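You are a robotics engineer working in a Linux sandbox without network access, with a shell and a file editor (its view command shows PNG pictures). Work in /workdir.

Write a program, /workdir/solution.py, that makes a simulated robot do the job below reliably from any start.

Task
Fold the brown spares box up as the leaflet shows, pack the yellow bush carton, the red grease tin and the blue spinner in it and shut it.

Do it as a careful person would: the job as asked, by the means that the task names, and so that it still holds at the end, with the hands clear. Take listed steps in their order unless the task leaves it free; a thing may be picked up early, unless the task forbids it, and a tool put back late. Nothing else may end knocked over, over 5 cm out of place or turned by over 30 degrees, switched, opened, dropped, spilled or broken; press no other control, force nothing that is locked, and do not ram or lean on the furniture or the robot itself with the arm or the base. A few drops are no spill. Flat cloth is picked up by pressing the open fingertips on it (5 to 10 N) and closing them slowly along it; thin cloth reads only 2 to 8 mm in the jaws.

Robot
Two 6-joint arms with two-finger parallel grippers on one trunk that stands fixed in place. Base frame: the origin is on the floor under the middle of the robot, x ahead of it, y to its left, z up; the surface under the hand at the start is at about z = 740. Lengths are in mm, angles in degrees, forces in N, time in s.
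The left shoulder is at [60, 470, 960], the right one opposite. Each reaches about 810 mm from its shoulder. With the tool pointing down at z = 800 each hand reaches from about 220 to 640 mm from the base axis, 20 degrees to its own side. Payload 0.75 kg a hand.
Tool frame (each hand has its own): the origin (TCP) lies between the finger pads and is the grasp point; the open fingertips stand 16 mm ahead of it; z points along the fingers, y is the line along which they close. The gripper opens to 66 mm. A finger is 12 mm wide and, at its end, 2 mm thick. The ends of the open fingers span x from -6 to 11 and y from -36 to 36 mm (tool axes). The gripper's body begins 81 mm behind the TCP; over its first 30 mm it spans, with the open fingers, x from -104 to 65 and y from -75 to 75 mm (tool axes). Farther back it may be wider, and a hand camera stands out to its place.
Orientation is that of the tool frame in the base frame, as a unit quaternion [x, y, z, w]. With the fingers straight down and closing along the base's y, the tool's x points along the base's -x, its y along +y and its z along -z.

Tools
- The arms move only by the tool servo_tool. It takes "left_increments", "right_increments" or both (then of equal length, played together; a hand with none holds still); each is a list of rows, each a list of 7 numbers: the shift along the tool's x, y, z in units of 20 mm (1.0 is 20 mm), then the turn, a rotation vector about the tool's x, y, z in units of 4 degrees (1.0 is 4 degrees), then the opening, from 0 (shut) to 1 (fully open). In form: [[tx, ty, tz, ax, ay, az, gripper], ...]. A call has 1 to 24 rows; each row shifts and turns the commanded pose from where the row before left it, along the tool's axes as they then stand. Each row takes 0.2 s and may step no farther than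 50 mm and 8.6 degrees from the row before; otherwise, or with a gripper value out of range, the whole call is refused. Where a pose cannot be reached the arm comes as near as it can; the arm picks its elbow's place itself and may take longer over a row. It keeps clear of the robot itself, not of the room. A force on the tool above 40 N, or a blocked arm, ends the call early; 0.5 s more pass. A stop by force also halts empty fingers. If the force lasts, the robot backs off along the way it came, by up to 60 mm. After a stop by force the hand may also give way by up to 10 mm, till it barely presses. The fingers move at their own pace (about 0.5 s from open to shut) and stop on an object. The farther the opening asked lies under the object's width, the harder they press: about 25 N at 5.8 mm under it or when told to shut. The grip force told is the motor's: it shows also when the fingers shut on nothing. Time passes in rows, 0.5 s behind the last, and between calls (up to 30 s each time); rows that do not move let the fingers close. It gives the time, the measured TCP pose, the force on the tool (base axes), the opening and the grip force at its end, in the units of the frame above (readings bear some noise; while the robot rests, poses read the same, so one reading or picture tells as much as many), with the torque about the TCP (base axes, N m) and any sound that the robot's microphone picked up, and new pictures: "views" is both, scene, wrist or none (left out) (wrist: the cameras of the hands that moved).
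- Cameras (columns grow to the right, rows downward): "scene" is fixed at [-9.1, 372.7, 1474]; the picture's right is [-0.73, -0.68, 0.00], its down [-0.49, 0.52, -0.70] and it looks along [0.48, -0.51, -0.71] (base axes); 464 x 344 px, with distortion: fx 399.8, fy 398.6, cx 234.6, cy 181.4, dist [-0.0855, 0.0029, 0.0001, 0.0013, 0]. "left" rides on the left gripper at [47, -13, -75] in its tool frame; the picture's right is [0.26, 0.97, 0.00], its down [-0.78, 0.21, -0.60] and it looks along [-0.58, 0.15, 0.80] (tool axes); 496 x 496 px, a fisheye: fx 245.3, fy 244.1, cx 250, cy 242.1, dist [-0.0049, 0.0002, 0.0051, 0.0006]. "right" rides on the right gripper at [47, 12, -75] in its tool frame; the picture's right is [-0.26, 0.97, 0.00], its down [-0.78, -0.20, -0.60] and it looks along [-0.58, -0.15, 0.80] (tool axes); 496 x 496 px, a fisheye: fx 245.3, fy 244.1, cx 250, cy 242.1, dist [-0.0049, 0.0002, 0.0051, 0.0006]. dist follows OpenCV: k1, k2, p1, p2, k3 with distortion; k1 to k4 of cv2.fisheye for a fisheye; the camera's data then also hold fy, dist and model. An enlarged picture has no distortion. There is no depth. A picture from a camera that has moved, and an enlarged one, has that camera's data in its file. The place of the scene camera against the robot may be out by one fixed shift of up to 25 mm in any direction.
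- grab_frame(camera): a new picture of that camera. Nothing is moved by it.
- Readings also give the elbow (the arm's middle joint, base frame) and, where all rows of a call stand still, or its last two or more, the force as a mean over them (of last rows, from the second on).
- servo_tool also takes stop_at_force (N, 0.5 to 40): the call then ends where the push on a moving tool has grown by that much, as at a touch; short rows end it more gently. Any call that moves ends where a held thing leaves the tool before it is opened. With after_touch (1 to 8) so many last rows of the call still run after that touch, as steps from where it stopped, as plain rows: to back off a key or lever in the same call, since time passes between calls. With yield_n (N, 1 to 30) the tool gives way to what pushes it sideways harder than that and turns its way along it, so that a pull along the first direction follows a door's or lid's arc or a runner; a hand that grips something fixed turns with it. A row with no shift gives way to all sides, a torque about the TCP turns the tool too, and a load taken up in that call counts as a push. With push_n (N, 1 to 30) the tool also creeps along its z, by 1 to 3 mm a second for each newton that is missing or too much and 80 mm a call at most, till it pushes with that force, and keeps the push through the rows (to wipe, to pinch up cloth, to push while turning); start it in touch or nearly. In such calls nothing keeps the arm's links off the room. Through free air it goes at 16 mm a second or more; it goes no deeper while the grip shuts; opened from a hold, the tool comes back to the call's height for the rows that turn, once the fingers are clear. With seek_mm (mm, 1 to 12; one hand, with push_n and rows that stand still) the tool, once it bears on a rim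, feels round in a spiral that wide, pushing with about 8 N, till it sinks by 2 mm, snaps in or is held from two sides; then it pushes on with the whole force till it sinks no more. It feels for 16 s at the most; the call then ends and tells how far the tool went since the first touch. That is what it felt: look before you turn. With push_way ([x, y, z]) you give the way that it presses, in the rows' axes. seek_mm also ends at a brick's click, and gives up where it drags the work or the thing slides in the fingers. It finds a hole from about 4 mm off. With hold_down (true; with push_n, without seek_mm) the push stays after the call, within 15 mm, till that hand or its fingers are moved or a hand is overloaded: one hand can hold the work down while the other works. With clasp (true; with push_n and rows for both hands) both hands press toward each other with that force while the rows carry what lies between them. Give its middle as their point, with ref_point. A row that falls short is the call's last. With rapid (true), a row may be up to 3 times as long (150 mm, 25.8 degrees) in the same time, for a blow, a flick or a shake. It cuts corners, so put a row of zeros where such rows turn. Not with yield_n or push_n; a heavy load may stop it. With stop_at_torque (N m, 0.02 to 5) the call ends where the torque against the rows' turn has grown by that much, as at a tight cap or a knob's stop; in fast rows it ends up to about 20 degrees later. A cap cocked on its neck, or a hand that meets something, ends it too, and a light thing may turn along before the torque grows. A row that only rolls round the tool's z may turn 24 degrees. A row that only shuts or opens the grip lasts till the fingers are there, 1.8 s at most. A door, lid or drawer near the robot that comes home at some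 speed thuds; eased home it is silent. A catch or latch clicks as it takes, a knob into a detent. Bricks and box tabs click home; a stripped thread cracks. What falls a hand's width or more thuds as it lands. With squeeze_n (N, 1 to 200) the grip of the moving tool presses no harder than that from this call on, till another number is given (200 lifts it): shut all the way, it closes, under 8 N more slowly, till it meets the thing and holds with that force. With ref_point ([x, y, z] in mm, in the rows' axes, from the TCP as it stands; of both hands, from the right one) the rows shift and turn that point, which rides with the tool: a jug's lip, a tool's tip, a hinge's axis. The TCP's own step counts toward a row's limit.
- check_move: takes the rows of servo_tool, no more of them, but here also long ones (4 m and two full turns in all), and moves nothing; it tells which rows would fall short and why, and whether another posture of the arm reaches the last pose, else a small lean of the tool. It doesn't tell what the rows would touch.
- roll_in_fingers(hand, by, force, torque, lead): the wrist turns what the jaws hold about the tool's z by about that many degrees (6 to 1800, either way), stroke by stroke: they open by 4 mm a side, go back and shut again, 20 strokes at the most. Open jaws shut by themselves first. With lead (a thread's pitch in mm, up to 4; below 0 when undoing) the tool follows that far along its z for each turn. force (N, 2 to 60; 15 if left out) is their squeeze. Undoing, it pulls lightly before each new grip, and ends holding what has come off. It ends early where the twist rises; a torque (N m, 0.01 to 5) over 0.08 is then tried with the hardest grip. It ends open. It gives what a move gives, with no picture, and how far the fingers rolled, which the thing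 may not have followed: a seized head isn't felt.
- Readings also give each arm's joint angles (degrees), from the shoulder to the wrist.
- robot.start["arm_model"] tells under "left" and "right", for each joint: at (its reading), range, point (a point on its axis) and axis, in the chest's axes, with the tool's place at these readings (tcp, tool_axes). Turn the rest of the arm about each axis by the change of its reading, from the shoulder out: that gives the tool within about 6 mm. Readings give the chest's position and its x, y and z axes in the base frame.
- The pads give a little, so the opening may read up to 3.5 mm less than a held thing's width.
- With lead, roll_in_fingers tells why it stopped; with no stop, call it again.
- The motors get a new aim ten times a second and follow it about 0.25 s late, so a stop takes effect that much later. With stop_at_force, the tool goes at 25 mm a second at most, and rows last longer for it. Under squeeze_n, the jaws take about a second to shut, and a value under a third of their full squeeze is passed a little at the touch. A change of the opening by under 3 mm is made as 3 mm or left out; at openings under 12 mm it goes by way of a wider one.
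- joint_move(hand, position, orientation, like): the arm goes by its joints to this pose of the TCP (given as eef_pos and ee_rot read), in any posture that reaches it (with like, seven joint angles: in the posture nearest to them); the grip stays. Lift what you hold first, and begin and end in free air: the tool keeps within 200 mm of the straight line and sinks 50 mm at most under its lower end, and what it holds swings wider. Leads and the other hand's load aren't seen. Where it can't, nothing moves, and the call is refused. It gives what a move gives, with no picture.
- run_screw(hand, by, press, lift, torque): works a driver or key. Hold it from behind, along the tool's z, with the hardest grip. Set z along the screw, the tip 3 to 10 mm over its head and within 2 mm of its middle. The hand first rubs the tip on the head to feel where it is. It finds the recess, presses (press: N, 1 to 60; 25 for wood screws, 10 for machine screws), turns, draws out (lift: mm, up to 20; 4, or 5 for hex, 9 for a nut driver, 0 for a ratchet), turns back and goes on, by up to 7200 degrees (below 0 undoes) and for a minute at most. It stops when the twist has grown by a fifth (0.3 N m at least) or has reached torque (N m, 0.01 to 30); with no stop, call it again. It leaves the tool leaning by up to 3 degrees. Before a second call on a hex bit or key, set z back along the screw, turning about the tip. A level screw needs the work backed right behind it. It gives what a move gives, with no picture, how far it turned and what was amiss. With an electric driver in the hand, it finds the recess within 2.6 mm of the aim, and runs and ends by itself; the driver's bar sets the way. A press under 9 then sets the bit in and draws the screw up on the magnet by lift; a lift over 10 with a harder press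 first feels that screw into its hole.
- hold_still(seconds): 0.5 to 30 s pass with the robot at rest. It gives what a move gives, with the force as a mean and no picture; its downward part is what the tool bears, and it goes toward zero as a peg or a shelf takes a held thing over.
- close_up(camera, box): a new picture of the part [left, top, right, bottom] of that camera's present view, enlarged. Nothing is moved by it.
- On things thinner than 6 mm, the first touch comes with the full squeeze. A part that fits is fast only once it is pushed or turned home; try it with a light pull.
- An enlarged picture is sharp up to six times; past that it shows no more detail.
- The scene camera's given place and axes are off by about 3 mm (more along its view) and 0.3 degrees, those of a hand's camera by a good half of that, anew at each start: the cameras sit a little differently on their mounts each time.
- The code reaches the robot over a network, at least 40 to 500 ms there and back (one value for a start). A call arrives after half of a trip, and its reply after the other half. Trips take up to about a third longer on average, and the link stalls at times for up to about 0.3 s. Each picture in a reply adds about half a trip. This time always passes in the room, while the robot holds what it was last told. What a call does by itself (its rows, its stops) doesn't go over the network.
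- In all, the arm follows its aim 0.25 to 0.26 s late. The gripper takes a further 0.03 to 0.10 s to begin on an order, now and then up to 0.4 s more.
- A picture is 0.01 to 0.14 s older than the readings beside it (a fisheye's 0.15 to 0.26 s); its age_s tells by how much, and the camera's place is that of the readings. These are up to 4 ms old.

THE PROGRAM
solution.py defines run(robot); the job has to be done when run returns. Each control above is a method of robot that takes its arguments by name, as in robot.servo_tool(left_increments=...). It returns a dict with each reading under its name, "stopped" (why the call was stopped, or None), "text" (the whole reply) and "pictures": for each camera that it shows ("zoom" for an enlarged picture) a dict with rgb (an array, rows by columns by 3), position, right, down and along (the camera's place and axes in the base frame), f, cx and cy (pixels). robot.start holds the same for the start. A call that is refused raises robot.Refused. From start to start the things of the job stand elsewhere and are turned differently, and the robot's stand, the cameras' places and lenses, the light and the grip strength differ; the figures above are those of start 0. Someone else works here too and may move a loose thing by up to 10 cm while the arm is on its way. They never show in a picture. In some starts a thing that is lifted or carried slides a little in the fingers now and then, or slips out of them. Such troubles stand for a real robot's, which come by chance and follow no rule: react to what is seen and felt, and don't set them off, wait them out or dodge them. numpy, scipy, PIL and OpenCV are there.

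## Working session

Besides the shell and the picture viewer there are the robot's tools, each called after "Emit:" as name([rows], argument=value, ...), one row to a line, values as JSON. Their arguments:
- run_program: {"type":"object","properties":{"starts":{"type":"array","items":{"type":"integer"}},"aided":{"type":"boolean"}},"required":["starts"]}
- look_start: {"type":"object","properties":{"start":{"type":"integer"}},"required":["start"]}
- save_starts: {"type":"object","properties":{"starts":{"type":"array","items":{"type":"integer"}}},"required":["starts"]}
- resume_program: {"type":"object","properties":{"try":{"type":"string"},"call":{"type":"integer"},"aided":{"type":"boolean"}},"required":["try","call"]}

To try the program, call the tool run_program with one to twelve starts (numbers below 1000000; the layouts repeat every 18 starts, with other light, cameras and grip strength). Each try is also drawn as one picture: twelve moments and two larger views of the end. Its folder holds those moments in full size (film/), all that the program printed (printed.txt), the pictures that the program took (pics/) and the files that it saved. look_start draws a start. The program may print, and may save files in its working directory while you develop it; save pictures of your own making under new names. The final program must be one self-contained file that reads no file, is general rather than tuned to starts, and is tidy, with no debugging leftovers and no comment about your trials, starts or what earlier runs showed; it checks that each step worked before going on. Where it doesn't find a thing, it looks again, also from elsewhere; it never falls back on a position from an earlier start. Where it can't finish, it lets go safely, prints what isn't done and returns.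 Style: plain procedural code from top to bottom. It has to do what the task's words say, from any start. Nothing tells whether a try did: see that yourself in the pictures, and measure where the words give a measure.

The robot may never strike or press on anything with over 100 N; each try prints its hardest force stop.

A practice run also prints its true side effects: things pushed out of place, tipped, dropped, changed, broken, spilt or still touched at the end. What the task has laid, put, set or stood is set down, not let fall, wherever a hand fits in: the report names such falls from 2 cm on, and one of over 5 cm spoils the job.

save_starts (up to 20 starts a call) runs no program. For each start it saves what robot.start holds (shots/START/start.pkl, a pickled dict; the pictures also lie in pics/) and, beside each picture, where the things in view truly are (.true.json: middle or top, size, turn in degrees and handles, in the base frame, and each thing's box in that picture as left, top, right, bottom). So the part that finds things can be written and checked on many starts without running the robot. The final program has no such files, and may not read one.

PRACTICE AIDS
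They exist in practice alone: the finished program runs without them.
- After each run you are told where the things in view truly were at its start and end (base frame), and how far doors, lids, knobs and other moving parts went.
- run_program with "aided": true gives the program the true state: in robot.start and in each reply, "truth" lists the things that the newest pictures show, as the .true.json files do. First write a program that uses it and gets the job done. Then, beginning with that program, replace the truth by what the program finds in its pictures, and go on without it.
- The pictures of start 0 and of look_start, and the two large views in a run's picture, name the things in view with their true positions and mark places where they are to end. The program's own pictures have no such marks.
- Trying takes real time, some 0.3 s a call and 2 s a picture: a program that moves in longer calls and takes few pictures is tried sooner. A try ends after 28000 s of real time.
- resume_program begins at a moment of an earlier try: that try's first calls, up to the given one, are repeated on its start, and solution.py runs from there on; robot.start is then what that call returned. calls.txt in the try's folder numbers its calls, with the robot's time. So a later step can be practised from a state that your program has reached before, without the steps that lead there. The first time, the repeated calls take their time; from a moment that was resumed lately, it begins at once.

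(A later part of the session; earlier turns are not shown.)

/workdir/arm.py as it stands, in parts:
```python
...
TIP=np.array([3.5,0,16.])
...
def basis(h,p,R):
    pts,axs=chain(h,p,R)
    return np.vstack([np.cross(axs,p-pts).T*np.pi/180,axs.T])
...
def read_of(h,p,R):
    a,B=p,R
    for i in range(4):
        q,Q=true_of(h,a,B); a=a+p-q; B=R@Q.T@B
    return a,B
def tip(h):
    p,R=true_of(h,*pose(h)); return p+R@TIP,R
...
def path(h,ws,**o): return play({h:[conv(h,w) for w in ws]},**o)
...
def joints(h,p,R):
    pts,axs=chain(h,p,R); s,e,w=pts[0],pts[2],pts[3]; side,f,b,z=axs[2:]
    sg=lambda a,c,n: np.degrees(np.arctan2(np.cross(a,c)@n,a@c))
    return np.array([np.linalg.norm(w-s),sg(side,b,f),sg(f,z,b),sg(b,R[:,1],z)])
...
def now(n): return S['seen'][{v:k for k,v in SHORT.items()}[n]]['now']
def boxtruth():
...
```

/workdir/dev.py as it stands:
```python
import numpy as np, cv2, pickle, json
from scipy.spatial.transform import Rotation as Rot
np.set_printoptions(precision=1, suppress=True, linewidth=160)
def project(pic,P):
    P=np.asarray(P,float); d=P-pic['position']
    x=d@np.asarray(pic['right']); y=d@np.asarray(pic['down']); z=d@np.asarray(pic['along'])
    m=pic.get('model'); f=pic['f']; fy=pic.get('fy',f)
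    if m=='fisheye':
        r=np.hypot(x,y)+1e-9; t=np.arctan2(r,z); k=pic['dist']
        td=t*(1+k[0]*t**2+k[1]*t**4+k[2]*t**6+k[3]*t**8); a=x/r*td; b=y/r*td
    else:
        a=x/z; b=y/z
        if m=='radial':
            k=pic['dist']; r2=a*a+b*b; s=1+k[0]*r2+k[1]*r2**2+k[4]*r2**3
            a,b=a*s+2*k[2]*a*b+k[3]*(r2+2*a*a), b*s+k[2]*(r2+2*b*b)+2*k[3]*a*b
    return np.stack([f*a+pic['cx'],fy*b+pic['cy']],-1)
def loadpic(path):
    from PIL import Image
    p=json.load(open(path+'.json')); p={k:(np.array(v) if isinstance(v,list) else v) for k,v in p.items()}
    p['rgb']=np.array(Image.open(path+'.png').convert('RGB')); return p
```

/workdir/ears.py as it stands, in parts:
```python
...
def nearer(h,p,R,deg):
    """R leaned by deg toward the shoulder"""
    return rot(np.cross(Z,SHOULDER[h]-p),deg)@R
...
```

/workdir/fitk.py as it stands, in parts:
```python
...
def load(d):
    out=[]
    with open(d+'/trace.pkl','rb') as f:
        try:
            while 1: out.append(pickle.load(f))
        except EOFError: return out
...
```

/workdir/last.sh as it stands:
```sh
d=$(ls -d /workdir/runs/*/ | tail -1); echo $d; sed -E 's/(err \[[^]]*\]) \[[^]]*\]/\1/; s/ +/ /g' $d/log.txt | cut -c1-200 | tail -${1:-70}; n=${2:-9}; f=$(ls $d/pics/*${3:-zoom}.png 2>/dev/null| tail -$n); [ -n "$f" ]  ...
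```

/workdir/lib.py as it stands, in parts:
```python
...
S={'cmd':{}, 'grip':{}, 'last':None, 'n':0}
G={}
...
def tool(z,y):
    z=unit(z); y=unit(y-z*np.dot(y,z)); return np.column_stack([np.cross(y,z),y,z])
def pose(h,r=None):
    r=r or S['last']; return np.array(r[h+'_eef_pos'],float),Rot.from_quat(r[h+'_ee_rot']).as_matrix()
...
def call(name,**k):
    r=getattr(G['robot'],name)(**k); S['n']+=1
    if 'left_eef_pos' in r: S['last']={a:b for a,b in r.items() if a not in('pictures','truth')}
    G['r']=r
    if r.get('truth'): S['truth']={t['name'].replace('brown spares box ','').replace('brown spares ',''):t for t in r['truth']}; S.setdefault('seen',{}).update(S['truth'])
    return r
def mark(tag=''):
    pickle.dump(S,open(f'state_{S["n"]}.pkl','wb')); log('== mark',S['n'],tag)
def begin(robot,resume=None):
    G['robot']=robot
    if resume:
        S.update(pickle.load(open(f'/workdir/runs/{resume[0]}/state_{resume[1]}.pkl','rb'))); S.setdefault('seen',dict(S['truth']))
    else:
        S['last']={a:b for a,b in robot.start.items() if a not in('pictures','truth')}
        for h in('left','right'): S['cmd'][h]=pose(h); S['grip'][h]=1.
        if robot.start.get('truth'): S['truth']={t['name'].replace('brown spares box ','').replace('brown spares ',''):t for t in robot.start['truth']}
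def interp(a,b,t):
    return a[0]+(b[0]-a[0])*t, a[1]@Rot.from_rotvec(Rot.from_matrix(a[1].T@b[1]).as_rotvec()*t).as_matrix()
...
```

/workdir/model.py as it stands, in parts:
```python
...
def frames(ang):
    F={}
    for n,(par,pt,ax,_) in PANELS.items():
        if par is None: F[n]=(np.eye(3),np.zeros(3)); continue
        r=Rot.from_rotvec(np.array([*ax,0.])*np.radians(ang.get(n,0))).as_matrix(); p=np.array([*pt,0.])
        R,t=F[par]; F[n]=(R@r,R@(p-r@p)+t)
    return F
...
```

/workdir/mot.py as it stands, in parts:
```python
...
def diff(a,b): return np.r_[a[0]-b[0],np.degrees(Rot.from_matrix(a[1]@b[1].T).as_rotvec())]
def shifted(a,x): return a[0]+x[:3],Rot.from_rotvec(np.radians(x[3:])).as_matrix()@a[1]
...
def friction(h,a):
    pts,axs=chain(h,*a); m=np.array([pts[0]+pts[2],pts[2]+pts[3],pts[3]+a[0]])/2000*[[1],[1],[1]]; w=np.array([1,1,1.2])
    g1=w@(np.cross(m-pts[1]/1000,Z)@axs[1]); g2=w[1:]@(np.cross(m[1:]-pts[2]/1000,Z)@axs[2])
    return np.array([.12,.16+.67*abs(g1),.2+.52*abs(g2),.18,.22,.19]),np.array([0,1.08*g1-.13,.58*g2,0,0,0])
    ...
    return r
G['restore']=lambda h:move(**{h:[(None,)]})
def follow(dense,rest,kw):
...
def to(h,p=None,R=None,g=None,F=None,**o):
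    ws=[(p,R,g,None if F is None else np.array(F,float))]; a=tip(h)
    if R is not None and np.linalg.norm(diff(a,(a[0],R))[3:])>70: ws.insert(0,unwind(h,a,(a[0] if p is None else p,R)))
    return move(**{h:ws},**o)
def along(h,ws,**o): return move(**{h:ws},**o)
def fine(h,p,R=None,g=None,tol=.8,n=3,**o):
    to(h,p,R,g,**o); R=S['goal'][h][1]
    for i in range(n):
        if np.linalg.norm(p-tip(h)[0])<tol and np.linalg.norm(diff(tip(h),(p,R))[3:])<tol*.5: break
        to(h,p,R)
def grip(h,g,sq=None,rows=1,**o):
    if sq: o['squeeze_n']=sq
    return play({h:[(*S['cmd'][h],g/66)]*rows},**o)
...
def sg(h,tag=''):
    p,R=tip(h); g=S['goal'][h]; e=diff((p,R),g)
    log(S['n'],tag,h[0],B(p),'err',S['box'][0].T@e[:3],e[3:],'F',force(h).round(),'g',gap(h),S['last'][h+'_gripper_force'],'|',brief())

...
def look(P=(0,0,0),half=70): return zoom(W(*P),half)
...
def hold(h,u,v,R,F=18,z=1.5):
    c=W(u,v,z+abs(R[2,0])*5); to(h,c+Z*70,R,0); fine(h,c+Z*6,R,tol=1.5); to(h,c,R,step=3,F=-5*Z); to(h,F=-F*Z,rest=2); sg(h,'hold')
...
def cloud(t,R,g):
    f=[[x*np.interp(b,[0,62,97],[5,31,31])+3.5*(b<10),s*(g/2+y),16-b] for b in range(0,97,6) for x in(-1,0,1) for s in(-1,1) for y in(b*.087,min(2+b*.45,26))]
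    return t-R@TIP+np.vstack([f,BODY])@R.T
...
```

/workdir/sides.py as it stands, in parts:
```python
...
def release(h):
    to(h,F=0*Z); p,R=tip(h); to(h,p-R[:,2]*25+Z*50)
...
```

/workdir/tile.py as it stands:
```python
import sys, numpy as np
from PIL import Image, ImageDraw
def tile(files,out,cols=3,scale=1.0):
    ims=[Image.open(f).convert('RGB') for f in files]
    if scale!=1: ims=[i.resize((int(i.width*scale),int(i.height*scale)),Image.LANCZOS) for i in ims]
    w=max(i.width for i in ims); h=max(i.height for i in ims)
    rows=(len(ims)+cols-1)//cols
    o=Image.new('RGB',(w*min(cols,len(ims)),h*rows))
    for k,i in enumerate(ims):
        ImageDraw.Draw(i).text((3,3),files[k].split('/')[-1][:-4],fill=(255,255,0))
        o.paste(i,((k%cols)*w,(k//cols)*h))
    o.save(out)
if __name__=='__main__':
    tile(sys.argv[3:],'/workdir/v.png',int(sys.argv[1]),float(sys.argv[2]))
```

```bash
cd /workdir && ./last.sh 60
```

```text
/workdir/runs/073_start11/
261 r [ 0.3 -29.6 2.4] err [ 0.3 0.3 -0.4] F [ 6. 7. 13.] g 0.0 20.1 | box[ 0. -0. 0.] y-1 t0 fw=89 in=52 eFB=-13 sF=90 eNB=-11 eNF=90 sN=90 top=97
262 pinch l [-0.5 76.5 23. ] err [-0.5 0.5 9. ] F [-8. 10. 14.] g 19.2 25.8 | box[ 0. -1. 0.] y-2 t0 fw=90 in=68 eFB=-13 sF=90 eNB=-11 eNF=90 sN=90 top=92
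263 lean3 l [-0.6 78.7 23.1] err [-0.6 0.3 -0.3] F [ 13. -14. -10.] g 17.1 20.1 | box[ 0. -1. 0.] y-2 t0 fw=89 in=76 eFB=-13 sF=89 eNB=-11 eNF=90 sN=89 top=87
264 lean6 l [-1.2 80.1 23.7] err [-1.2 0.6 -0.2] F [ 14. -15. -11.] g 14.1 26.4 | box[ 0. -1. 0.] y-2 t0 fw=89 in=91 eFB=-13 sF=89 eNB=-11 eNF=90 sN=89 top=78
265 lean9 l [-1.6 81.1 23.8] err [-1.6 0.1 -0.3] F [ 14. -14. -10.] g 11.8 25.9 | box[-1. -1. 0.] y-1 t0 fw=89 in=102 eFB=-13 sF=89 eNB=-11 eNF=90 sN=89 top=71
266 lean6 l [-2.6 81.2 24.2] err [-2.6 -1. 0.6] F [-9. 9. -2.] g 11.3 25.9 | box[-1. -1. 1.] y-1 t0 fw=89 in=103 eFB=-13 sF=89 eNB=-11 eNF=90 sN=89 top=71
267 lean0 l [-2.4 82.4 24.7] err [-2.4 0.1 1.8] F [-10. 12. 1.] g 8.4 25.9 | box[-1. -1. 0.] y-1 t0 fw=90 in=107 eFB=-13 sF=88 eNB=-11 eNF=90 sN=88 top=73
== mark 267 pinched
268 light l [-2.2 82.1 24.6] err [-2.2 -1. 1.7] F [-9. 9. 6.] g 8.9 9.0 | box[-1. -1. 0.] y-1 t0 fw=90 in=107 eFB=-13 sF=88 eNB=-11 eNF=90 sN=88 top=74
269 slide12 l [-2.2 82.2 24.5] err [-2.2 -0.9 1.8] F [ 2. -2. 6.] g 8.9 9.4 | box[-1. -1. 0.] y-1 t0 fw=90 in=105 eFB=-13 sF=89 eNB=-11 eNF=90 sN=89 top=75
 >> 270 heard: click, click
270 slide20 l [-1.9 82.2 24. ] err [-1.9 -0.9 1.5] F [ 2. -4. 12.] g 8.9 9.0 | box[-1. -1. 0.] y-1 t0 fw=90 in=100 eFB=-13 sF=89 eNB=-11 eNF=90 sN=89 top=80
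271 slide28 l [-2.3 82.2 21.5] err [-2.3 -0.9 -0.5] F [ 1. -3. 16.] g 9.1 9.7 | box[-1. -1. 0.] y-1 t0 fw=90 in=100 eFB=-13 sF=89 eNB=-11 eNF=90 sN=89 top=80
274 open l [-2.2 82. 20.7] err [ 0.1 -0.1 -0.8] F [ 5. -6. -0.] g 15.9 0.0 | box[-1. -1. 0.] y-1 t0 fw=90 in=99 eFB=-13 sF=89 eNB=-11 eNF=90 sN=89 top=80
275 open l [-2. 81.9 20.5] err [ 0.3 -0.2 -1. ] F [ 5. -6. -0.] g 29.9 0.1 | box[-1. -1. 0.] y-1 t0 fw=90 in=99 eFB=-13 sF=89 eNB=-11 eNF=90 sN=89 top=80
276 off l [ 2.9 79.8 121.4] err [ 2.9 -3.2 11.4] F [ 2. -3. -7.] g 29.9 0.0 | box[-1. -1. 0.] y-1 t0 fw=90 in=99 eFB=-13 sF=89 eNB=-11 eNF=90 sN=89 top=80
== mark 277 
```

```bash
cd /workdir && cat > back.py <<'E'
from front2 import *
NAMES={'sN':'sideN','sF':'sideF','eNF':'earNF','eFF':'earFF','eNB':'earNB','eFB':'earFB','fw':'front','top':'top','in':'inner','bk':'back','lid':'lid','wN':'wingN','wF':'wingF','tk':'tuck'}
def state(**o): return {NAMES[k]:o.get(k,now(k)) for k in NAMES}
def on(name,p,z,y,**o):
    """tip and tool axes, given on the flat blank, as carried by that panel"""
    R,t=model.frames(state(**o))[NAMES[name]]
    return W(*(R@np.array([*p,0.][:3])+t)),WR(R@tool(np.array(z,float),np.array(y,float)))
def dry(h,ws,other=None,tag=''):
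    from scipy.spatial import cKDTree
    J=np.array([joints(h,w[0]-w[1]@TIP,w[1]) for w in ws]); o='left' if h=='right' else 'right'; c=cKDTree(cloud(*(other or tip(o)),0))
    cl=[cloud(w[0],w[1],w[2] if len(w)>2 else 3) for w in ws]; b=np.vstack([k[-len(BODY):] for k in cl])
    print(tag,'L',J[:,0].min().round(),J[:,0].max().round(),'fr',J[:,1].round()[::2],'pitch',J[:,2].min().round(),J[:,2].max().round(),'roll',J[:,3].round()[::2],'hands',round(min(c.query(k)[0].min() for k in cl)),'low',(b[:,2].min()-748).round())
E
python3 - <<'E'
import sys; sys.path.insert(0,'/workdir')
from back import *
S.update(pickle.load(open('/workdir/runs/073_start11/state_277.pkl','rb')))
L=(W(0,20,2),WR(rot(X,-22)@DOWN))
for su,n in((-1,'eNB'),(1,'eFB')):
    for s in(1,-1): dry('right',[on(n,(su*112.5,-119.5),(-su,0,0),s*Z,**{n:a}) for a in np.linspace(-10,150,9)],L,f'{n} {s}')
for bk in(54,75):
  for su,n in((-1,'wN'),(1,'wF')):
    for s in(1,-1): dry('right',[on(n,(su*106,-262),(-su*sin(15),cos(15),0),s*Z,**{n:a},bk=bk) for a in np.linspace(0,110,9)],L,f'{n} {s} bk{bk}')
  for b in(20,45):
    for s in(1,-1): dry('right',[on('tk',(-45,-322),(sin(b),cos(b),0),s*Z,tk=a,bk=bk) for a in np.linspace(0,100,9)],L,f'tk {s} b{b} bk{bk}')
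for s in(1,-1): dry('right',[on('tk',(0,-330),rot(X,-45*0)@Y,s*Z,tk=0,bk=a) for a in np.linspace(40,90,5)],L,f'raise {s}')
E
```

```text
eNB 1 L 423.0 499.0 fr [-1. -1. -1. -1. -1.] pitch 48.0 59.0 roll [159. 116.  76.  37.   0.] hands 1 low 118.0
eNB -1 L 429.0 492.0 fr [-1. -1. -1. -1. -1.] pitch 49.0 58.0 roll [ -21.  -63. -104. -142. -180.] hands 2 low 117.0
eFB 1 L 535.0 576.0 fr [1. 1. 1. 1. 1.] pitch 66.0 76.0 roll [-59. -17.  25.  67. 107.] hands 2 low 117.0
eFB -1 L 528.0 578.0 fr [1. 1. 1. 1. 1.] pitch 65.0 77.0 roll [ 121.  163. -154. -112.  -72.] hands 1 low 118.0
wN 1 bk54 L 251.0 381.0 fr [51. 20. 15. 19. 25.] pitch 15.0 53.0 roll [  6.  65.  95. 117. 135.] hands 160 low 170.0
wN -1 bk54 L 247.0 387.0 fr [50. 18. 14. 19. 25.] pitch 14.0 53.0 roll [-173. -112.  -83.  -62.  -44.] hands 160 low 168.0
wF 1 bk54 L 458.0 528.0 fr [39. 32. 26. 21. 19.] pitch 53.0 78.0 roll [  3. -17. -38. -61. -86.] hands 159 low 168.0
wF -1 bk54 L 456.0 522.0 fr [40. 32. 26. 22. 20.] pitch 52.0 77.0 roll [-178.  162.  141.  118.   93.] hands 159 low 170.0
tk 1 b20 bk54 L 283.0 514.0 fr [ 40. -11. -26. -35. -45.] pitch 25.0 114.0 roll [ 9. 56. 64. 62. 55.] hands 53 low 153.0
tk -1 b20 bk54 L 278.0 510.0 fr [ 39. -11. -26. -34. -44.] pitch 24.0 113.0 roll [-170. -123. -115. -117. -124.] hands 58 low 152.0
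tk 1 b45 bk54 L 230.0 444.0 fr [-104.  -60.  -54.  -55.  -60.] pitch 19.0 98.0 roll [164. 110.  91.  77.  64.] hands 83 low 139.0
tk -1 b45 bk54 L 227.0 438.0 fr [-105.  -61.  -54.  -55.  -59.] pitch 20.0 98.0 roll [ -14.  -68.  -88. -102. -115.] hands 100 low 137.0
wN 1 bk75 L 370.0 489.0 fr [ -9. -10.  -7.  -2.   5.] pitch 43.0 77.0 roll [ 69.  97. 120. 141. 162.] hands 110 low 227.0
wN -1 bk75 L 367.0 495.0 fr [-10. -11.  -7.  -2.   5.] pitch 43.0 78.0 roll [-109.  -81.  -59.  -38.  -18.] hands 79 low 229.0
wF 1 bk75 L 553.0 604.0 fr [21. 15.  8.  1. -3.] pitch 80.0 108.0 roll [ 31.   9. -15. -40. -63.] hands 78 low 229.0
wF -1 bk75 L 550.0 598.0 fr [20. 14.  8.  1. -3.] pitch 80.0 103.0 roll [-150. -172.  164.  140.  116.] hands 107 low 227.0
tk 1 b20 bk75 L 406.0 597.0 fr [-10. -23. -33. -49. -73.] pitch 50.0 138.0 roll [62. 64. 58. 44. 20.] hands 4 low 143.0
tk -1 b20 bk75 L 402.0 592.0 fr [-11. -23. -33. -48. -71.] pitch 50.0 138.0 roll [-117. -115. -121. -135. -157.] hands 15 low 143.0
tk 1 b45 bk75 L 358.0 527.0 fr [-55. -50. -52. -60. -70.] pitch 45.0 115.0 roll [108.  87.  71.  54.  38.] hands 22 low 140.0
tk -1 b45 bk75 L 355.0 521.0 fr [-56. -50. -52. -59. -70.] pitch 45.0 115.0 roll [ -71.  -92. -108. -124. -141.] hands 46 low 140.0
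raise 1 L 335.0 565.0 fr [62. 24.  0.] pitch 56.0 95.0 roll [-32.  22.  51.] hands 120 low 163.0
raise -1 L 328.0 561.0 fr [62. 24.  0.] pitch 56.0 94.0 roll [ 147. -157. -129.] hands 120 low 163.0
```

```bash
cd /workdir && cat >> back.py <<'E'
def twist(h,name,p,z,s,a1,back,dwell=12,run=45,fix=None):
    fix=fix or {}
    def at(a):
        c,R=on(name,p,z,s*Z,**{name:a},**fix); return c,nearer(h,c,R,3) if name in('eFF','eFB') else R
    a0=now(name); c,R=at(a0); b=-R[:,2]
    to(h,c+b*(run+25),R,30); fine(h,c+b*run*.7,R,tol=2); fine(h,c,R,step=10,n=1); grip(h,0,sq=16,rows=5); sg(h,'grasp')
    along(h,[at(a) for a in np.linspace(a0,60,9)]); sg(h,'twist'); along(h,[at(a) for a in np.linspace(66,a1,12)]); sg(h,'twist')
    if dwell: call('hold_still',seconds=dwell); sg(h,'held')
    along(h,[at(a) for a in np.linspace(a1,back,8)]); grip(h,20,sq=200,rows=2); c,R=at(back); to(h,c-R[:,2]*(run+15)); sg(h,'off'); boxtruth()
def p_backears():
    release('right'); to('right',W(0,-170,150),WR(DOWN)); hold('left',0,83,WR(rot(X,-35)@rot(Z,-90)@DOWN),24,z=50); boxtruth()
    twist('right','eNB',(-112.5,-119.5),X,1,148,88); twist('right','eFB',(112.5,-119.5),-X,1,148,88); mark('backears')
def p_backwall():
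    h='right'; release('left'); R=WR(rot(X,45)@DOWN); y=WR(rot(X,45)@Y)*30
    to(h,W(0,-250,150),WR(rot(X,20)@DOWN)); to(h,W(0,-364,50)+y,R,60); fine(h,W(0,-359,4)+y,R,tol=1.5)
    s=now('sN'); p=W(-81.5-28*cos(s),-40,28*sin(s)); Q=WR(rot(Y,s-90)@rot(X,-15)@rot(Z,-90)@DOWN); o='left'
    to(o,p+Z*70,Q,30); fine(o,p+Z*35,Q,tol=2); fine(o,p,Q,step=10,n=1); grip(o,0,sq=22,rows=5); sg(o,'grasp')
    to(o,p+Z*12,WR(rot(X,-4))@S['box'][0].T@Q,step=5,turn=1); sg(o,'lifted'); look((0,-300,10),40)
    to(h,W(0,-325,4)+y,R,step=8); sg(h,'under')
    to(o,p,Q,step=5,turn=1); sg(o,'set down'); grip(o,24,sq=200,rows=2); to(o,p+Z*60); boxtruth()
    hold(o,0,20,WR(rot(X,-22)@DOWN),26); boxtruth(); mark('under')
    def at(a,f=1):
        l=np.interp(a,[30,90],[45,35]); e=np.array([0,-cos(a),sin(a)]); n=np.array([0,sin(a),cos(a)]); sag=np.interp(a,[0,17,90],[0,-40,-25])*f
        return W(*(-86.5*Y+e*238+n*(sag-2)+rot(X,l)@Y*30)),WR(rot(X,l)@DOWN),60,WR(n*f)
    for A in((20,26,34,44),(54,66,78),(88,97,102)):
        along(h,[at(a) for a in A]); sg(h,'raise')
    call('hold_still',seconds=12); sg(h,'held')
    along(h,[at(a,0) for a in(80,70,60,50,44)]); p,R=tip(h); to(h,p-R[:,2]*50); sg(h,'off'); boxtruth(); look((0,-150,80)); mark('backwall')
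E
cat > solution.py <<'E'
import sys; sys.path.insert(0,'/workdir')
from back import *
@guarded
def run(robot):
    begin(robot,('073_start11',277)); G['strict']=0; boxtruth(); p_backears(); p_backwall()
E
```

```text
(no output)
```

Emit:
resume_program(try="073_start11", call=277, aided=true)

```text
start 11: the program ran to its end; ended at 821 s after 74 calls; force stops 0; side effects: spares box is still touched; picture: runs/074_start11/film.png
truly, at the start (base frame, mm): brown spares box middle [402.0, -103.0, 749.0], turned -180.0 degrees; yellow bush carton middle [435.0, 186.0, 758.0], turned -17.0 degrees; brown spares box inside top [402.0, -105.0, 751.0], turned -180.0 degrees; red grease tin middle [329.0, 254.0, 755.0], turned -84.0 degrees; blue spinner middle [360.0, 171.0, 758.0], turned -111.0 degrees; brown spares box right side middle [295.0, -103.0, 749.0], turned to -0.0 degrees (shut 90.0, open 0.0); black work board middle [402.0, -150.0, 744.0], turned -90.0 degrees; brown spares box right front ear middle [295.0, 9.0, 749.0], turned to -0.0 degrees (shut 90.0, open 0.0); brown spares box front wall middle [402.0, 9.0, 749.0], turned to -0.0 degrees (shut 90.0, open 0.0); brown spares box right back ear middle [295.0, -215.0, 749.0], turned to 0.0 degrees (shut 90.0, open 0.0); brown spares box back wall middle [402.0, -216.0, 749.0], turned to -0.0 degrees (shut 90.0, open 0.0); brown spares box wall top middle [402.0, 38.0, 749.0], turned to 0.0 degrees (shut 90.0, open 0.0); brown spares box left side middle [509.0, -103.0, 749.0], turned to -0.0 degrees (shut 90.0, open 0.0); brown spares box inner wall middle [402.0, 66.0, 749.0], turned to 0.0 degrees (shut 90.0, open 0.0); brown spares box left front ear middle [509.0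, 9.0, 749.0], turned to -0.0 degrees (shut 90.0, open 0.0); purple plug middle [493.0, 341.0, 746.0], turned 90.0 degrees
truly, at the end (base frame, mm): brown spares box middle [396.0, 3.0, 749.0], turned -178.0 degrees; yellow bush carton middle [296.0, 444.0, 750.0], turned -90.0 degrees; brown spares box inside top [396.0, 1.0, 751.0], turned -178.0 degrees; red grease tin middle [297.0, 372.0, 750.0], turned -80.0 degrees; blue spinner middle [298.0, 288.0, 750.0], turned -109.0 degrees; brown spares box inner wall middle [393.0, 83.0, 776.0], turned to 99.1 degrees (shut 90.0, open 0.0); brown spares box front wall middle [393.0, 90.0, 775.0], turned to 89.5 degrees (shut 90.0, open 0.0); brown spares box wall top middle [393.0, 86.0, 801.0], turned to 80.0 degrees (shut 90.0, open 0.0); brown spares box right front ear middle [341.0, 85.0, 775.0], turned to 89.6 degrees (shut 90.0, open 0.0); brown spares box left side middle [477.0, 5.0, 775.0], turned to 91.5 degrees (shut 90.0, open 0.0); brown spares box right side middle [314.0, 0.0, 775.0], turned to 89.6 degrees (shut 90.0, open 0.0); brown spares box lid flap middle [404.0, -268.0, 895.0], turned to 1.4 degrees (shut 90.0, open 0.0); brown spares box left back ear middle [450.0, -79.0, 774.0], turned to 89.0 degrees (shut 90.0, open 0.0); brown spares box right back ear middle [345.0, -83.0, 775.0], turned to 87.5 degrees (shut 90.0, open 0.0); brown spares box back wall middle [399.0, -104.0, 765.0], turned to 38.3 degrees (shut 90.0, open 0.0); black work board middle [401.0, -149.0, 744.0], turned -90.0 degrees
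truly, parts that move: brown spares box right side turns from 90 (shut) to 0 (open) degrees: -0 at the start, -0 to 90.2 on the way, 89.6 at the end; brown spares box right front ear turns from 90 (shut) to 0 (open) degrees: -0 at the start, -0 to 90 on the way, 89.6 at the end; brown spares box front wall turns from 90 (shut) to 0 (open) degrees: -0 at the start, -0 to 90.5 on the way, 89.5 at the end; brown spares box right back ear turns from 90 (shut) to 0 (open) degrees: 0 at the start, -11.2 to 146.5 on the way, 87.5 at the end; brown spares box back wall turns from 90 (shut) to 0 (open) degrees: -0 at the start, -2.1 to 87.7 on the way, 38.3 at the end; brown spares box wall top turns from 90 (shut) to 0 (open) degrees: 0 at the start, 0 to 97.2 on the way, 80 at the end; brown spares box left side turns from 90 (shut) to 0 (open) degrees: -0 at the start, -0 to 91.5 on the way, 91.5 at the end; brown spares box inner wall turns from 90 (shut) to 0 (open) degrees: 0 at the start, 0 to 106.8 on the way, 99.1 at the end
```

```bash
cd /workdir && ./last.sh 60
```

```text
/workdir/runs/074_start11/
287 hold l [-0.6 84.4 55. ] err [0.1 0.5 0.3] F [ 6. -4. 13.] g 0.0 20.1 | box[0. 0. 1.] y-1 t1 bk=-1 fw=90 in=99 eFB=-13 sF=89 eNB=-11 eNF=90 sN=89 top=80
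295 grasp r [ -86.9 -115.3 38.3] err [2. 3.6 7.5] F [-3. -4. 3.] g 2.2 15.5 | box[1. 1. 2.] y0 t1 bk=-1 fw=90 in=99 sF=89 eNB=-11 eNF=90 sN=90 top=80
296 twist r [-50.6 -98.6 38. ] err [-0.3 2.9 7. ] F [-6. -7. 3.] g 2.2 15.5 | box[1. 1. 2.] y0 t1 bk=-1 fw=90 in=99 eFB=-13 sF=89 eNB=60 eNF=90 sN=90 top=80
 !! hands 4 low 118 platform-x 999
297 twist r [-61.1 -53.1 37.9] err [ 1.4 -0.2 6.8] F [-3. -5. 3.] g 2.2 15.0 | box[2. 1. 2.] y0 t1 bk=-1 fw=90 in=99 eFB=-13 sF=89 eNB=146 eNF=90 sN=90 top=80
298 held r [-60.4 -52.3 37.3] err [2.1 0.7 6.2] F [-2. -4. 2.] g 2.2 15.4 | box[2. 2. 1.] y0 t1 fw=90 in=99 eFB=-13 sF=89 eNB=146 eNF=90 sN=90 top=80
 !! hands 2 low 118 platform-x 999
301 off r [-44. -81.8 99.6] err [2.1 3. 8.3] F [ 1. 2. -7.] g 20.2 0.0 | box[3. 2. 1.] y0 t0 fw=90 in=99 eFB=-13 sF=89 eNB=87 eNF=90 sN=90 top=80
309 grasp r [ 89.4 -117.9 33.6] err [-0.6 0.7 2.8] F [-8. -6. 2.] g 2.3 15.5 | box[ 0. -0. 1.] y0 t0 fw=90 in=99 eFB=-13 sF=89 eNB=87 eNF=90 sN=90 top=80
310 twist r [ 51.5 -99.5 38.5] err [0.7 2. 7. ] F [-2. -1. -2.] g 2.3 15.9 | box[0. 1. 3.] y1 t2 bk=-2 fw=90 in=99 eFB=60 sF=89 eNB=87 eNF=90 sN=90 top=80
311 twist r [ 63.4 -50. 38.1] err [0.4 2.9 6.7] F [-15. -15. -2.] g 2.6 16.4 | box[ 1. -0. 3.] y1 t2 bk=-2 fw=90 in=99 eFB=148 sF=89 eNB=87 eNF=90 sN=90 top=80
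312 held r [ 64.5 -50. 38. ] err [1.5 3. 6.6] F [-11. -10. -1.] g 2.6 16.9 | box[ 1. -0. 3.] y1 t2 bk=-2 fw=90 in=99 eFB=149 sF=89 eNB=87 eNF=90 sN=90 top=80
315 off r [ 44.2 -87.1 101.1] err [ 3.3 -0.1 11.2] F [12. 12. -3.] g 19.5 0.1 | box[ 2. -0. 1.] y1 t1 fw=90 in=99 eFB=89 sF=92 eNB=87 eNF=90 sN=90 top=80
== mark 315 backears
331 grasp l [-80.5 -42. 33.1] err [ 1.2 -2. 5.1] F [ 2. -3. 4.] g 1.9 26.8 | box[0. 0. 0.] y1 t0 fw=90 in=99 eFB=89 eNB=87 eNF=90 sN=90 top=80
332 lifted l [-78.9 -42.4 48.5] err [ 2.8 -2.4 8.5] F [ 10. -16. -5.] g 1.9 25.9 | box[ 2. -3. 14.] y1 t4 bk=-2 fw=90 in=99 eFB=89 eNB=87 eNF=90 sN=90 top=80
334 under r [ 1.8 -302.4 28.3] err [1.8 1.4 3.1] F [-4. -1. 3.] g 60.0 0.0 | box[ 2. -3. 15.] y1 t4 bk=-2 in=99 eFB=89 eNB=87 eNF=90 sN=90 top=80
335 set down l [-78.2 -42.6 38.2] err [ 3.5 -2.6 10.2] F [-7. 13. 2.] g 1.9 26.2 | box[2. 0. 6.] y2 t0 bk=2 in=99 eFB=89 lid=2 eNB=87 eNF=90 sN=90
344 hold l [-1.6 21.6 2.5] err [-0.9 2.7 -2.2] F [ 5. -8. 10.] g 0.0 20.4 | box[-0. 1. 0.] y2 t0 fw=90 in=99 eFB=89 sF=92 lid=3 eNB=87 eNF=90 sN=90 top=80
== mark 344 under
345 raise r [ 0.4 -260.3 168.3] err [0.4 0.7 8.9] F [ 1. -0. -8.] g 60.1 0.2 | box[0. 0. 0.] y2 t0 bk=27 fw=90 in=99 eFB=89 sF=92 lid=13 tk=2 eNB=87 eNF=90 sN=90 top=80
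346 raise r [ -1.3 -140.4 253.4] err [-1.3 0.4 8.7] F [-10. -5. -4.] g 60.1 0.0 | box[0. 0. 0.] y2 t0 bk=61 fw=90 in=99 eFB=89 sF=92 lid=13 tk=2 eNB=88 eNF=90 sN=90 top=80
347 raise r [ -1.5 -39.1 265.6] err [-1.5 -0.3 9.9] F [-10. -11. -4.] g 60.1 0.5 | box[0. 0. 0.] y2 t0 bk=86 fw=90 in=99 eFB=90 sF=92 lid=12 tk=2 eNB=89 eNF=90 sN=90 top=80
348 held r [ -1. -38. 265.6] err [-1. 0.8 9.9] F [-7. -7. -2.] g 60.1 0.1 | box[-1. 1. 0.] y2 t0 bk=88 fw=90 in=99 eFB=90 sF=92 lid=10 tk=2 eNB=90 eNF=90 sN=90 top=80
350 off r [ 2.9 -272.8 233.2] err [ 2.6 -0.9 6.7] F [ 1. 0. -7.] g 60.0 0.0 | box[-1. 1. 0.] y2 t0 bk=38 fw=90 in=99 eFB=89 sF=92 tk=1 eNB=88 eNF=90 sN=90 top=80
== mark 351 backwall
```

```bash
cd /workdir && python3 - <<'E'
import sys; sys.path.insert(0,'/workdir')
from back import *
S.update(pickle.load(open('/workdir/runs/069_start11/state_260.pkl','rb')))
for h in('left','right'):
    a=pose(h); b,s=friction(h,a); print(h,a[0],'sag',basis(h,*a)@s, s)
def rd(d):
    f=open(f'runs/{d}_start11/trace.pkl','rb'); out=[]
    while True:
        try: out.append(pickle.load(f))
        except EOFError: return out
for d in('069','074'):
  for n,ps,cmd,last in rd(d):
    for h in ps:
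        if n in(217,218,219,220,221,222,223,232,233,246,247,278,279,280,281,282,283,288,289,290,291,301,315,318,319,320,321,322,323,324,325,326,350):
            a=pose(h,last); print(d,n,h[0],a[0],'cmd-p',diff(cmd[h],a),'sag',(basis(h,*a)@friction(h,a)[1])[:3])
E
```

```text
left [396.7  83.  789.3] sag [ 3.7 -4.2 13.3 -1.2 -1.1  0. ] [ 0.  -1.4 -0.3  0.   0.   0. ]
right [397.6 -40.3 766.2] sag [ 4.3  4.  13.2  1.  -1.1  0. ] [ 0.  -1.3 -0.2  0.   0.   0. ]
069 218 r [393.8 -71.2 766.7] cmd-p [ 4.1  3.4 11.   1.  -1.  -0.1] sag [ 4.3  3.6 12. ]
069 219 r [390.4 -86.1 835.8] cmd-p [ 4.9  1.2 17.1  1.2 -1.4  0.1] sag [ 3.2  2.5 11.3]
069 220 l [398.9 206.  838.6] cmd-p [ 1.4 -0.1  2.  -0.3 -0.1  0.3] sag [ 3.3 -1.1  8. ]
069 221 l [401.3 199.  793.3] cmd-p [ 5.1 -0.9  3.6 -0.4 -1.3  0.1] sag [ 4.  -1.4  8.2]
069 222 r [304.9 -17.3 866.6] cmd-p [ 4.3  5.2 20.   2.  -1.6  0. ] sag [ 1.9  3.  12.2]
069 223 r [306.1 -19.1 829.8] cmd-p [ 1.7  0.6  2.7  0.4 -0.3 -0.3] sag [ 2.3  3.7 12.2]
069 232 r [305.8 -18.9 795.3] cmd-p [ 2.9  4.8  6.   1.  -0.6  0.3] sag [ 2.7  4.4 12.2]
069 233 r [306.1 -19.1 855. ] cmd-p [ 5.3  6.4 21.6  2.3 -1.3 -0.2] sag [ 2.   3.3 12.2]
069 246 l [400.1 231.1 836.4] cmd-p [ 1.8  2.6  2.2  0.  -0.5  0.3] sag [ 3.4 -1.3  8. ]
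069 247 l [399.9 191.5 816.2] cmd-p [ 5.4 -1.8  6.2 -0.7 -0.8  0.4] sag [ 3.7 -1.9  8.9]
074 278 r [398.  -39.  770.2] cmd-p [ 4.4  2.6  9.   1.1 -0.9 -0.4] sag [ 4.2  3.9 13.3]
074 279 r [400.4 -52.6 850.8] cmd-p [-1.  -0.   7.3  0.6 -0.3 -0.1] sag [ 2.9  2.6 12.8]
074 280 r [ 393.  -166.9  925.1] cmd-p [ 0.3  0.8  9.1  0.6 -0.9  0.3] sag [ 1.6  1.4 10.2]
074 281 l [395.9  90.5 900.5] cmd-p [-0.4 -0.3  5.3 -0.7 -0.6  0. ] sag [ 2.2 -1.6 11.6]
074 282 l [394.9  89.  835.1] cmd-p [-1.7 -0.  -6.4  0.6  0.4 -0.1] sag [ 3.3 -2.5 11.5]
074 283 l [395.9  87.8 836.3] cmd-p [-0.4 -1.7 -3.8  0.3  0.3  0. ] sag [ 3.3 -2.5 11.6]
074 288 r [ 297.6 -118.4  873.2] cmd-p [-2.2 -0.9 -5.1 -0.3  0.6 -0.3] sag [1.8 2.7 9.1]
074 289 r [ 298.  -117.4  835.1] cmd-p [-1.  -2.3 -5.4 -0.3  0.5 -0.1] sag [2.2 3.3 9.2]
074 290 r [ 297.9 -118.2  834.3] cmd-p [-0.9 -2.7 -6.1 -0.5  0.6  0.1] sag [2.2 3.3 9.1]
074 291 r [ 299.2 -117.3  835.4] cmd-p [ 0.6  0.3 -2.6  0.2  0.2  0.3] sag [2.2 3.3 9.2]
074 301 r [347.2 -81.1 865.4] cmd-p [ 1.   3.9 12.3  1.2 -0.6  0.3] sag [ 2.1  2.9 11.7]
074 315 r [440.2 -84.9 867.1] cmd-p [-1.7  2.5  9.3  0.6 -0.7 -0. ] sag [ 2.6  2.6 14.4]
074 318 r [ 404.1 -252.8  922.8] cmd-p [ 1.2 -0.9  4.   0.1 -0.5 -0.1] sag [2.  0.8 8. ]
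074 319 r [ 415.5 -354.5  841.5] cmd-p [-1.6 -0.7 -4.4 -0.3  0.2  0.2] sag [ 3.1 -0.3  6.3]
074 320 r [ 413.1 -348.7  794.3] cmd-p [ 1.3 -1.3 -4.9 -0.8 -0.2 -0.2] sag [ 3.9 -0.2  6.3]
074 321 r [ 412.6 -349.5  792.5] cmd-p [-3.5 -1.3 -6.1 -0.7  0.4  0.2] sag [ 3.9 -0.2  6.3]
074 322 r [ 412.  -349.3  790.8] cmd-p [-3.8 -2.8 -5.6 -0.8  0.6 -0.1] sag [ 3.9 -0.2  6.3]
074 323 r [ 410.7 -350.2  789.5] cmd-p [-3.9 -2.5 -6.  -0.6  0.6  0.1] sag [ 3.9 -0.2  6.2]
074 324 l [317.  -36.2 874.2] cmd-p [ 2.1  0.3 -2.4  0.2  0.4 -0.1] sag [ 1.7 -3.1 15.3]
074 325 l [320.7 -33.7 838.3] cmd-p [-0.7  1.3 -6.3  0.4  0.7  0. ] sag [ 2.2 -3.9 15.3]
074 326 l [320.1 -35.5 839.3] cmd-p [-2.  -1.8 -2.5 -0.1  0.4 -0.1] sag [ 2.2 -3.9 15.4]
074 350 r [ 415.5 -281.7  997.3] cmd-p [-0.4  0.2  6.7 -0.2 -1.2  0.1] sag [0.7 0.1 7.3]
```

```bash
cd /workdir && python3 - <<'E'
s=open('lib.py').read()
s=s.replace("for h in('left','right'): S['cmd'][h]=pose(h)\n            m=re","for h in('left','right'): S['cmd'][h]=G['halted'](h)\n            m=re")
open('lib.py','w').write(s)
s=open('mot.py').read()
s=s.replace("G['restore']=","G['halted']=lambda h:shifted(pose(h),basis(h,*pose(h))@friction(h,pose(h))[1]*.9)\nG['restore']=")
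open('mot.py','w').write(s)
E
cat >> back.py <<'E'
def sync(h,p,R):
    a=read_of(h,p-R@TIP,R); a=shifted(a,basis(h,*a)@friction(h,a)[1])
    call('joint_move',hand=h,position=a[0].tolist(),orientation=Rot.from_matrix(a[1]).as_quat().tolist()); S['cmd'][h]=a; S['goal'][h]=(p,R,0,0*Z); S['load'][h]=np.zeros(6); sg(h,'sync')
def flap(h,name,p,z,s,a1,bk1,dwell=8):
    bk0=now('bk'); a0=now(name)
    def at(a,bk): return on(name,p,z,s*Z,**{name:a},bk=bk,lid=0)
    c,R=on(name,p,z,s*Z); b=-R[:,2]
    to(h,c+b*100,R,44); fine(h,c+b*60,R,tol=2); fine(h,c,R,step=10,n=1); grip(h,0,sq=20,rows=5); sg(h,'grasp')
    along(h,[at(a0+(60-a0)*t,bk0+(bk1-bk0)*t) for t in np.linspace(0,1,9)]); sg(h,'twist'); along(h,[at(a,bk1) for a in np.linspace(66,a1,12)]); sg(h,'twist')
    call('hold_still',seconds=dwell); sg(h,'held'); a2=a1*.6
    along(h,[at(a1+(a2-a1)*t,bk1+(bk0+4-bk1)*t) for t in np.linspace(0,1,8)]); grip(h,30,sq=200,rows=2); c,R=tip(h); to(h,c-R[:,2]*100); sg(h,'off'); boxtruth()
def flatten(h,name,s,g1=16,dwell=10):
    def at(p,top,g): return (*on('lid',(*p,top-g/2),Y,s*Z),g)
    if name=='tk': P=[(0,-375),(0,-335),(0,-300),(0,-285),(0,-272)]
    else: su=1 if name=='wF' else -1; P=[(su*122,-350),(su*122,-250),(su*100,-250),(su*83,-250),(su*66,-250)]
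    ws=[at(p,t,g) for p,t,g in zip(P,(29,29,32,31,27),(56,56,56,50,40))]; last=at(P[-1],g1-1.5,g1); rel=at(P[-1],52,62); out=at((P[-1][0],-370),52,62)
    to(h,*ws[0]); fine(h,*ws[1],tol=2); sg(h,'beside')
    for w in ws[2:]: to(h,*w,step=6); sg(h,'push')
    to(h,*last,step=3,rest=3); sg(h,'pinch'); call('hold_still',seconds=dwell); sg(h,'held')
    to(h,*rel,step=6); to(h,*out); sg(h,'off'); boxtruth()
E
python3 - <<'E'
import sys; sys.path.insert(0,'/workdir')
from back import *
S.update(pickle.load(open('/workdir/runs/074_start11/state_351.pkl','rb')))
for su,n in((-1,'wN'),(1,'wF')):
    for s in(1,-1):
        dry('right',[on(n,(su*110,-266),(-su*sin(22),cos(22),0),s*Z,**{n:a},bk=min(55,38+a*.3)) for a in np.linspace(0,132,9)],None,f'{n} {s}')
        dry('right',[on('lid',p,Y,s*Z) for p in((su*122,-350,0),(0,0,0),(su*122,-250,0),(0,0,0),(su*66,-250,0))if p[1]],None,f'  pinch {s}')
for s in(1,-1):
    dry('right',[on('tk',(0,-326),Y,s*Z,tk=a,bk=40) for a in np.linspace(0,100,9)],None,f'tk {s}')
    dry('right',[on('lid',(0,v,0),Y,s*Z) for v in(-375,-335,-272)],None,f'  pinch {s}')
E
```

```text
wN 1 L 182.0 441.0 fr [126.  23.   4.  13.  24.] pitch 16.0 71.0 roll [-83.  63. 113. 133. 152.] hands 156 low 104.0
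  pinch 1 L 246.0 300.0 fr [61. 77.] pitch 48.0 63.0 roll [-38. -46.] hands 202 low 106.0
wN -1 L 177.0 447.0 fr [129.  20.   4.  13.  24.] pitch 15.0 71.0 roll [  96. -113.  -66.  -46.  -28.] hands 146 low 103.0
  pinch -1 L 240.0 293.0 fr [61. 77.] pitch 47.0 63.0 roll [141. 133.] hands 202 low 106.0
wF 1 L 446.0 569.0 fr [50. 32. 17. 10.  9.] pitch 45.0 92.0 roll [-12. -24. -42. -69. -99.] hands 146 low 103.0
  pinch 1 L 428.0 484.0 fr [54. 64.] pitch 58.0 73.0 roll [-21. -31.] hands 200 low 106.0
wF -1 L 446.0 563.0 fr [50. 32. 17. 10.  9.] pitch 45.0 91.0 roll [167. 155. 137. 110.  80.] hands 155 low 104.0
  pinch -1 L 421.0 477.0 fr [55. 65.] pitch 58.0 73.0 roll [158. 148.] hands 200 low 106.0
tk 1 L 365.0 539.0 fr [ 59.  28.  -1. -19. -33.] pitch 58.0 110.0 roll [-31.   4.  31.  45.  48.] hands 80 low 160.0
  pinch 1 L 361.0 370.0 fr [56. 67.] pitch 56.0 70.0 roll [-31. -37.] hands 215 low 120.0
tk -1 L 358.0 534.0 fr [ 59.  28.  -1. -19. -33.] pitch 57.0 110.0 roll [ 149. -176. -148. -134. -131.] hands 80 low 160.0
  pinch -1 L 355.0 363.0 fr [56. 68.] pitch 56.0 70.0 roll [148. 142.] hands 215 low 120.0
```

```bash
cd /workdir && cat >> back.py <<'E'
def flap(h,name,p,beta,s,a1,bk1,dwell=8):
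    bk0=now('bk'); a0=now(name)
    def at(a,bk,b=beta): return on(name,p,(sin(b),cos(b),0),s*Z,**{name:a},bk=bk,lid=0)
    c,R=at(a0,bk0,0); b=-R[:,2]; sync(h,c+b*120,R)
    to(h,c+b*95,R,44); fine(h,c+b*70,R,tol=2); to(h,c,R,step=15); sg(h,'astride')
    along(h,[(*at(a0,bk0+(bk1-bk0)*t,beta*t),44-34*t) for t in np.linspace(0,1,5)]); fine(h,*at(a0,bk1),n=1); grip(h,0,sq=20,rows=4); sg(h,'grasp')
    along(h,[at(a,bk1) for a in np.linspace(a0,60,9)]); sg(h,'twist'); along(h,[at(a,bk1) for a in np.linspace(66,a1,12)]); sg(h,'twist')
    call('hold_still',seconds=dwell); sg(h,'held'); a2=a1*.6
    along(h,[at(a1+(a2-a1)*t,bk1+(bk0+6-bk1)*t) for t in np.linspace(0,1,8)]); grip(h,30,sq=200,rows=2); c,R=tip(h); to(h,c-R[:,2]*100); sg(h,'off'); boxtruth()
E
cat > solution.py <<'E'
import sys; sys.path.insert(0,'/workdir')
from back import *
@guarded
def run(robot):
    begin(robot,('074_start11',351)); G['strict']=0; boxtruth(); h='right'
    S['cmd']['left']=shifted(S['cmd']['left'],six(Z*11)); to('left'); sg('left')
    flap(h,'wF',(110,-266),-22,1,130,50); look((0,-200,100)); mark(); flatten(h,'wF',1); look((0,-200,100)); mark()
    flap(h,'wN',(-110,-266),22,1,130,60); mark(); flatten(h,'wN',1); look((0,-200,100)); mark()
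    flap(h,'tk',(0,-326),0,1,100,42); mark(); flatten(h,'tk',1); look((0,-200,100)); mark()
E
```

```text
(no output)
```

Emit:
resume_program(try="074_start11", call=351, aided=true)

```text
start 11: the program ran to its end; ended at 1038 s after 77 calls; force stops 1, the hardest at 40 N; side effects: spares box is still touched; picture: runs/075_start11/film.png
truly, at the start (base frame, mm): brown spares box middle [402.0, -103.0, 749.0], turned -180.0 degrees; yellow bush carton middle [435.0, 186.0, 758.0], turned -17.0 degrees; brown spares box inside top [402.0, -105.0, 751.0], turned -180.0 degrees; red grease tin middle [329.0, 254.0, 755.0], turned -84.0 degrees; blue spinner middle [360.0, 171.0, 758.0], turned -111.0 degrees; brown spares box right side middle [295.0, -103.0, 749.0], turned to -0.0 degrees (shut 90.0, open 0.0); black work board middle [402.0, -150.0, 744.0], turned -90.0 degrees; brown spares box right front ear middle [295.0, 9.0, 749.0], turned to -0.0 degrees (shut 90.0, open 0.0); brown spares box front wall middle [402.0, 9.0, 749.0], turned to -0.0 degrees (shut 90.0, open 0.0); brown spares box right back ear middle [295.0, -215.0, 749.0], turned to 0.0 degrees (shut 90.0, open 0.0); brown spares box back wall middle [402.0, -216.0, 749.0], turned to -0.0 degrees (shut 90.0, open 0.0); brown spares box wall top middle [402.0, 38.0, 749.0], turned to 0.0 degrees (shut 90.0, open 0.0); brown spares box left side middle [509.0, -103.0, 749.0], turned to -0.0 degrees (shut 90.0, open 0.0); brown spares box inner wall middle [402.0, 66.0, 749.0], turned to 0.0 degrees (shut 90.0, open 0.0); brown spares box left front ear middle [509.0, 9.0, 749.0], turned to -0.0 degrees (shut 90.0, open 0.0); purple plug middle [493.0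, 341.0, 746.0], turned 90.0 degrees
truly, at the end (base frame, mm): brown spares box middle [401.0, 6.0, 749.0], turned -174.0 degrees; yellow bush carton middle [296.0, 444.0, 750.0], turned -90.0 degrees; brown spares box inside top [401.0, 4.0, 751.0], turned -174.0 degrees; red grease tin middle [297.0, 372.0, 750.0], turned -80.0 degrees; blue spinner middle [298.0, 288.0, 750.0], turned -109.0 degrees; brown spares box inner wall middle [392.0, 85.0, 776.0], turned to 99.1 degrees (shut 90.0, open 0.0); brown spares box front wall middle [391.0, 92.0, 775.0], turned to 89.5 degrees (shut 90.0, open 0.0); brown spares box wall top middle [391.0, 89.0, 801.0], turned to 80.0 degrees (shut 90.0, open 0.0); brown spares box right front ear middle [339.0, 83.0, 775.0], turned to 89.6 degrees (shut 90.0, open 0.0); brown spares box left side middle [481.0, 15.0, 775.0], turned to 91.4 degrees (shut 90.0, open 0.0); brown spares box right side middle [319.0, -3.0, 775.0], turned to 89.5 degrees (shut 90.0, open 0.0); brown spares box left back ear middle [462.0, -71.0, 774.0], turned to 89.0 degrees (shut 90.0, open 0.0); brown spares box right back ear middle [357.0, -84.0, 775.0], turned to 87.5 degrees (shut 90.0, open 0.0); brown spares box back wall middle [413.0, -102.0, 763.0], turned to 31.6 degrees (shut 90.0, open 0.0); brown spares box lid flap middle [434.0, -296.0, 794.0], turned to 57.5 degrees (shut 90.0, open 0.0); black work board middle [401.0, -149.0, 744.0], turned -90.0 degrees
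truly, parts that move: brown spares box right side turns from 90 (shut) to 0 (open) degrees: -0 at the start, -0 to 90 on the way, 89.5 at the end; brown spares box right front ear turns from 90 (shut) to 0 (open) degrees: -0 at the start, -0 to 90 on the way, 89.6 at the end; brown spares box front wall turns from 90 (shut) to 0 (open) degrees: -0 at the start, -0 to 90.5 on the way, 89.5 at the end; brown spares box right back ear turns from 90 (shut) to 0 (open) degrees: 0 at the start, -11.2 to 146.5 on the way, 87.5 at the end; brown spares box back wall turns from 90 (shut) to 0 (open) degrees: -0 at the start, -2.1 to 88.3 on the way, 31.6 at the end; brown spares box wall top turns from 90 (shut) to 0 (open) degrees: 0 at the start, 0 to 80 on the way, 80 at the end; brown spares box left side turns from 90 (shut) to 0 (open) degrees: -0 at the start, -0 to 91.5 on the way, 91.4 at the end; brown spares box inner wall turns from 90 (shut) to 0 (open) degrees: 0 at the start, 0 to 99.2 on the way, 99.1 at the end
```

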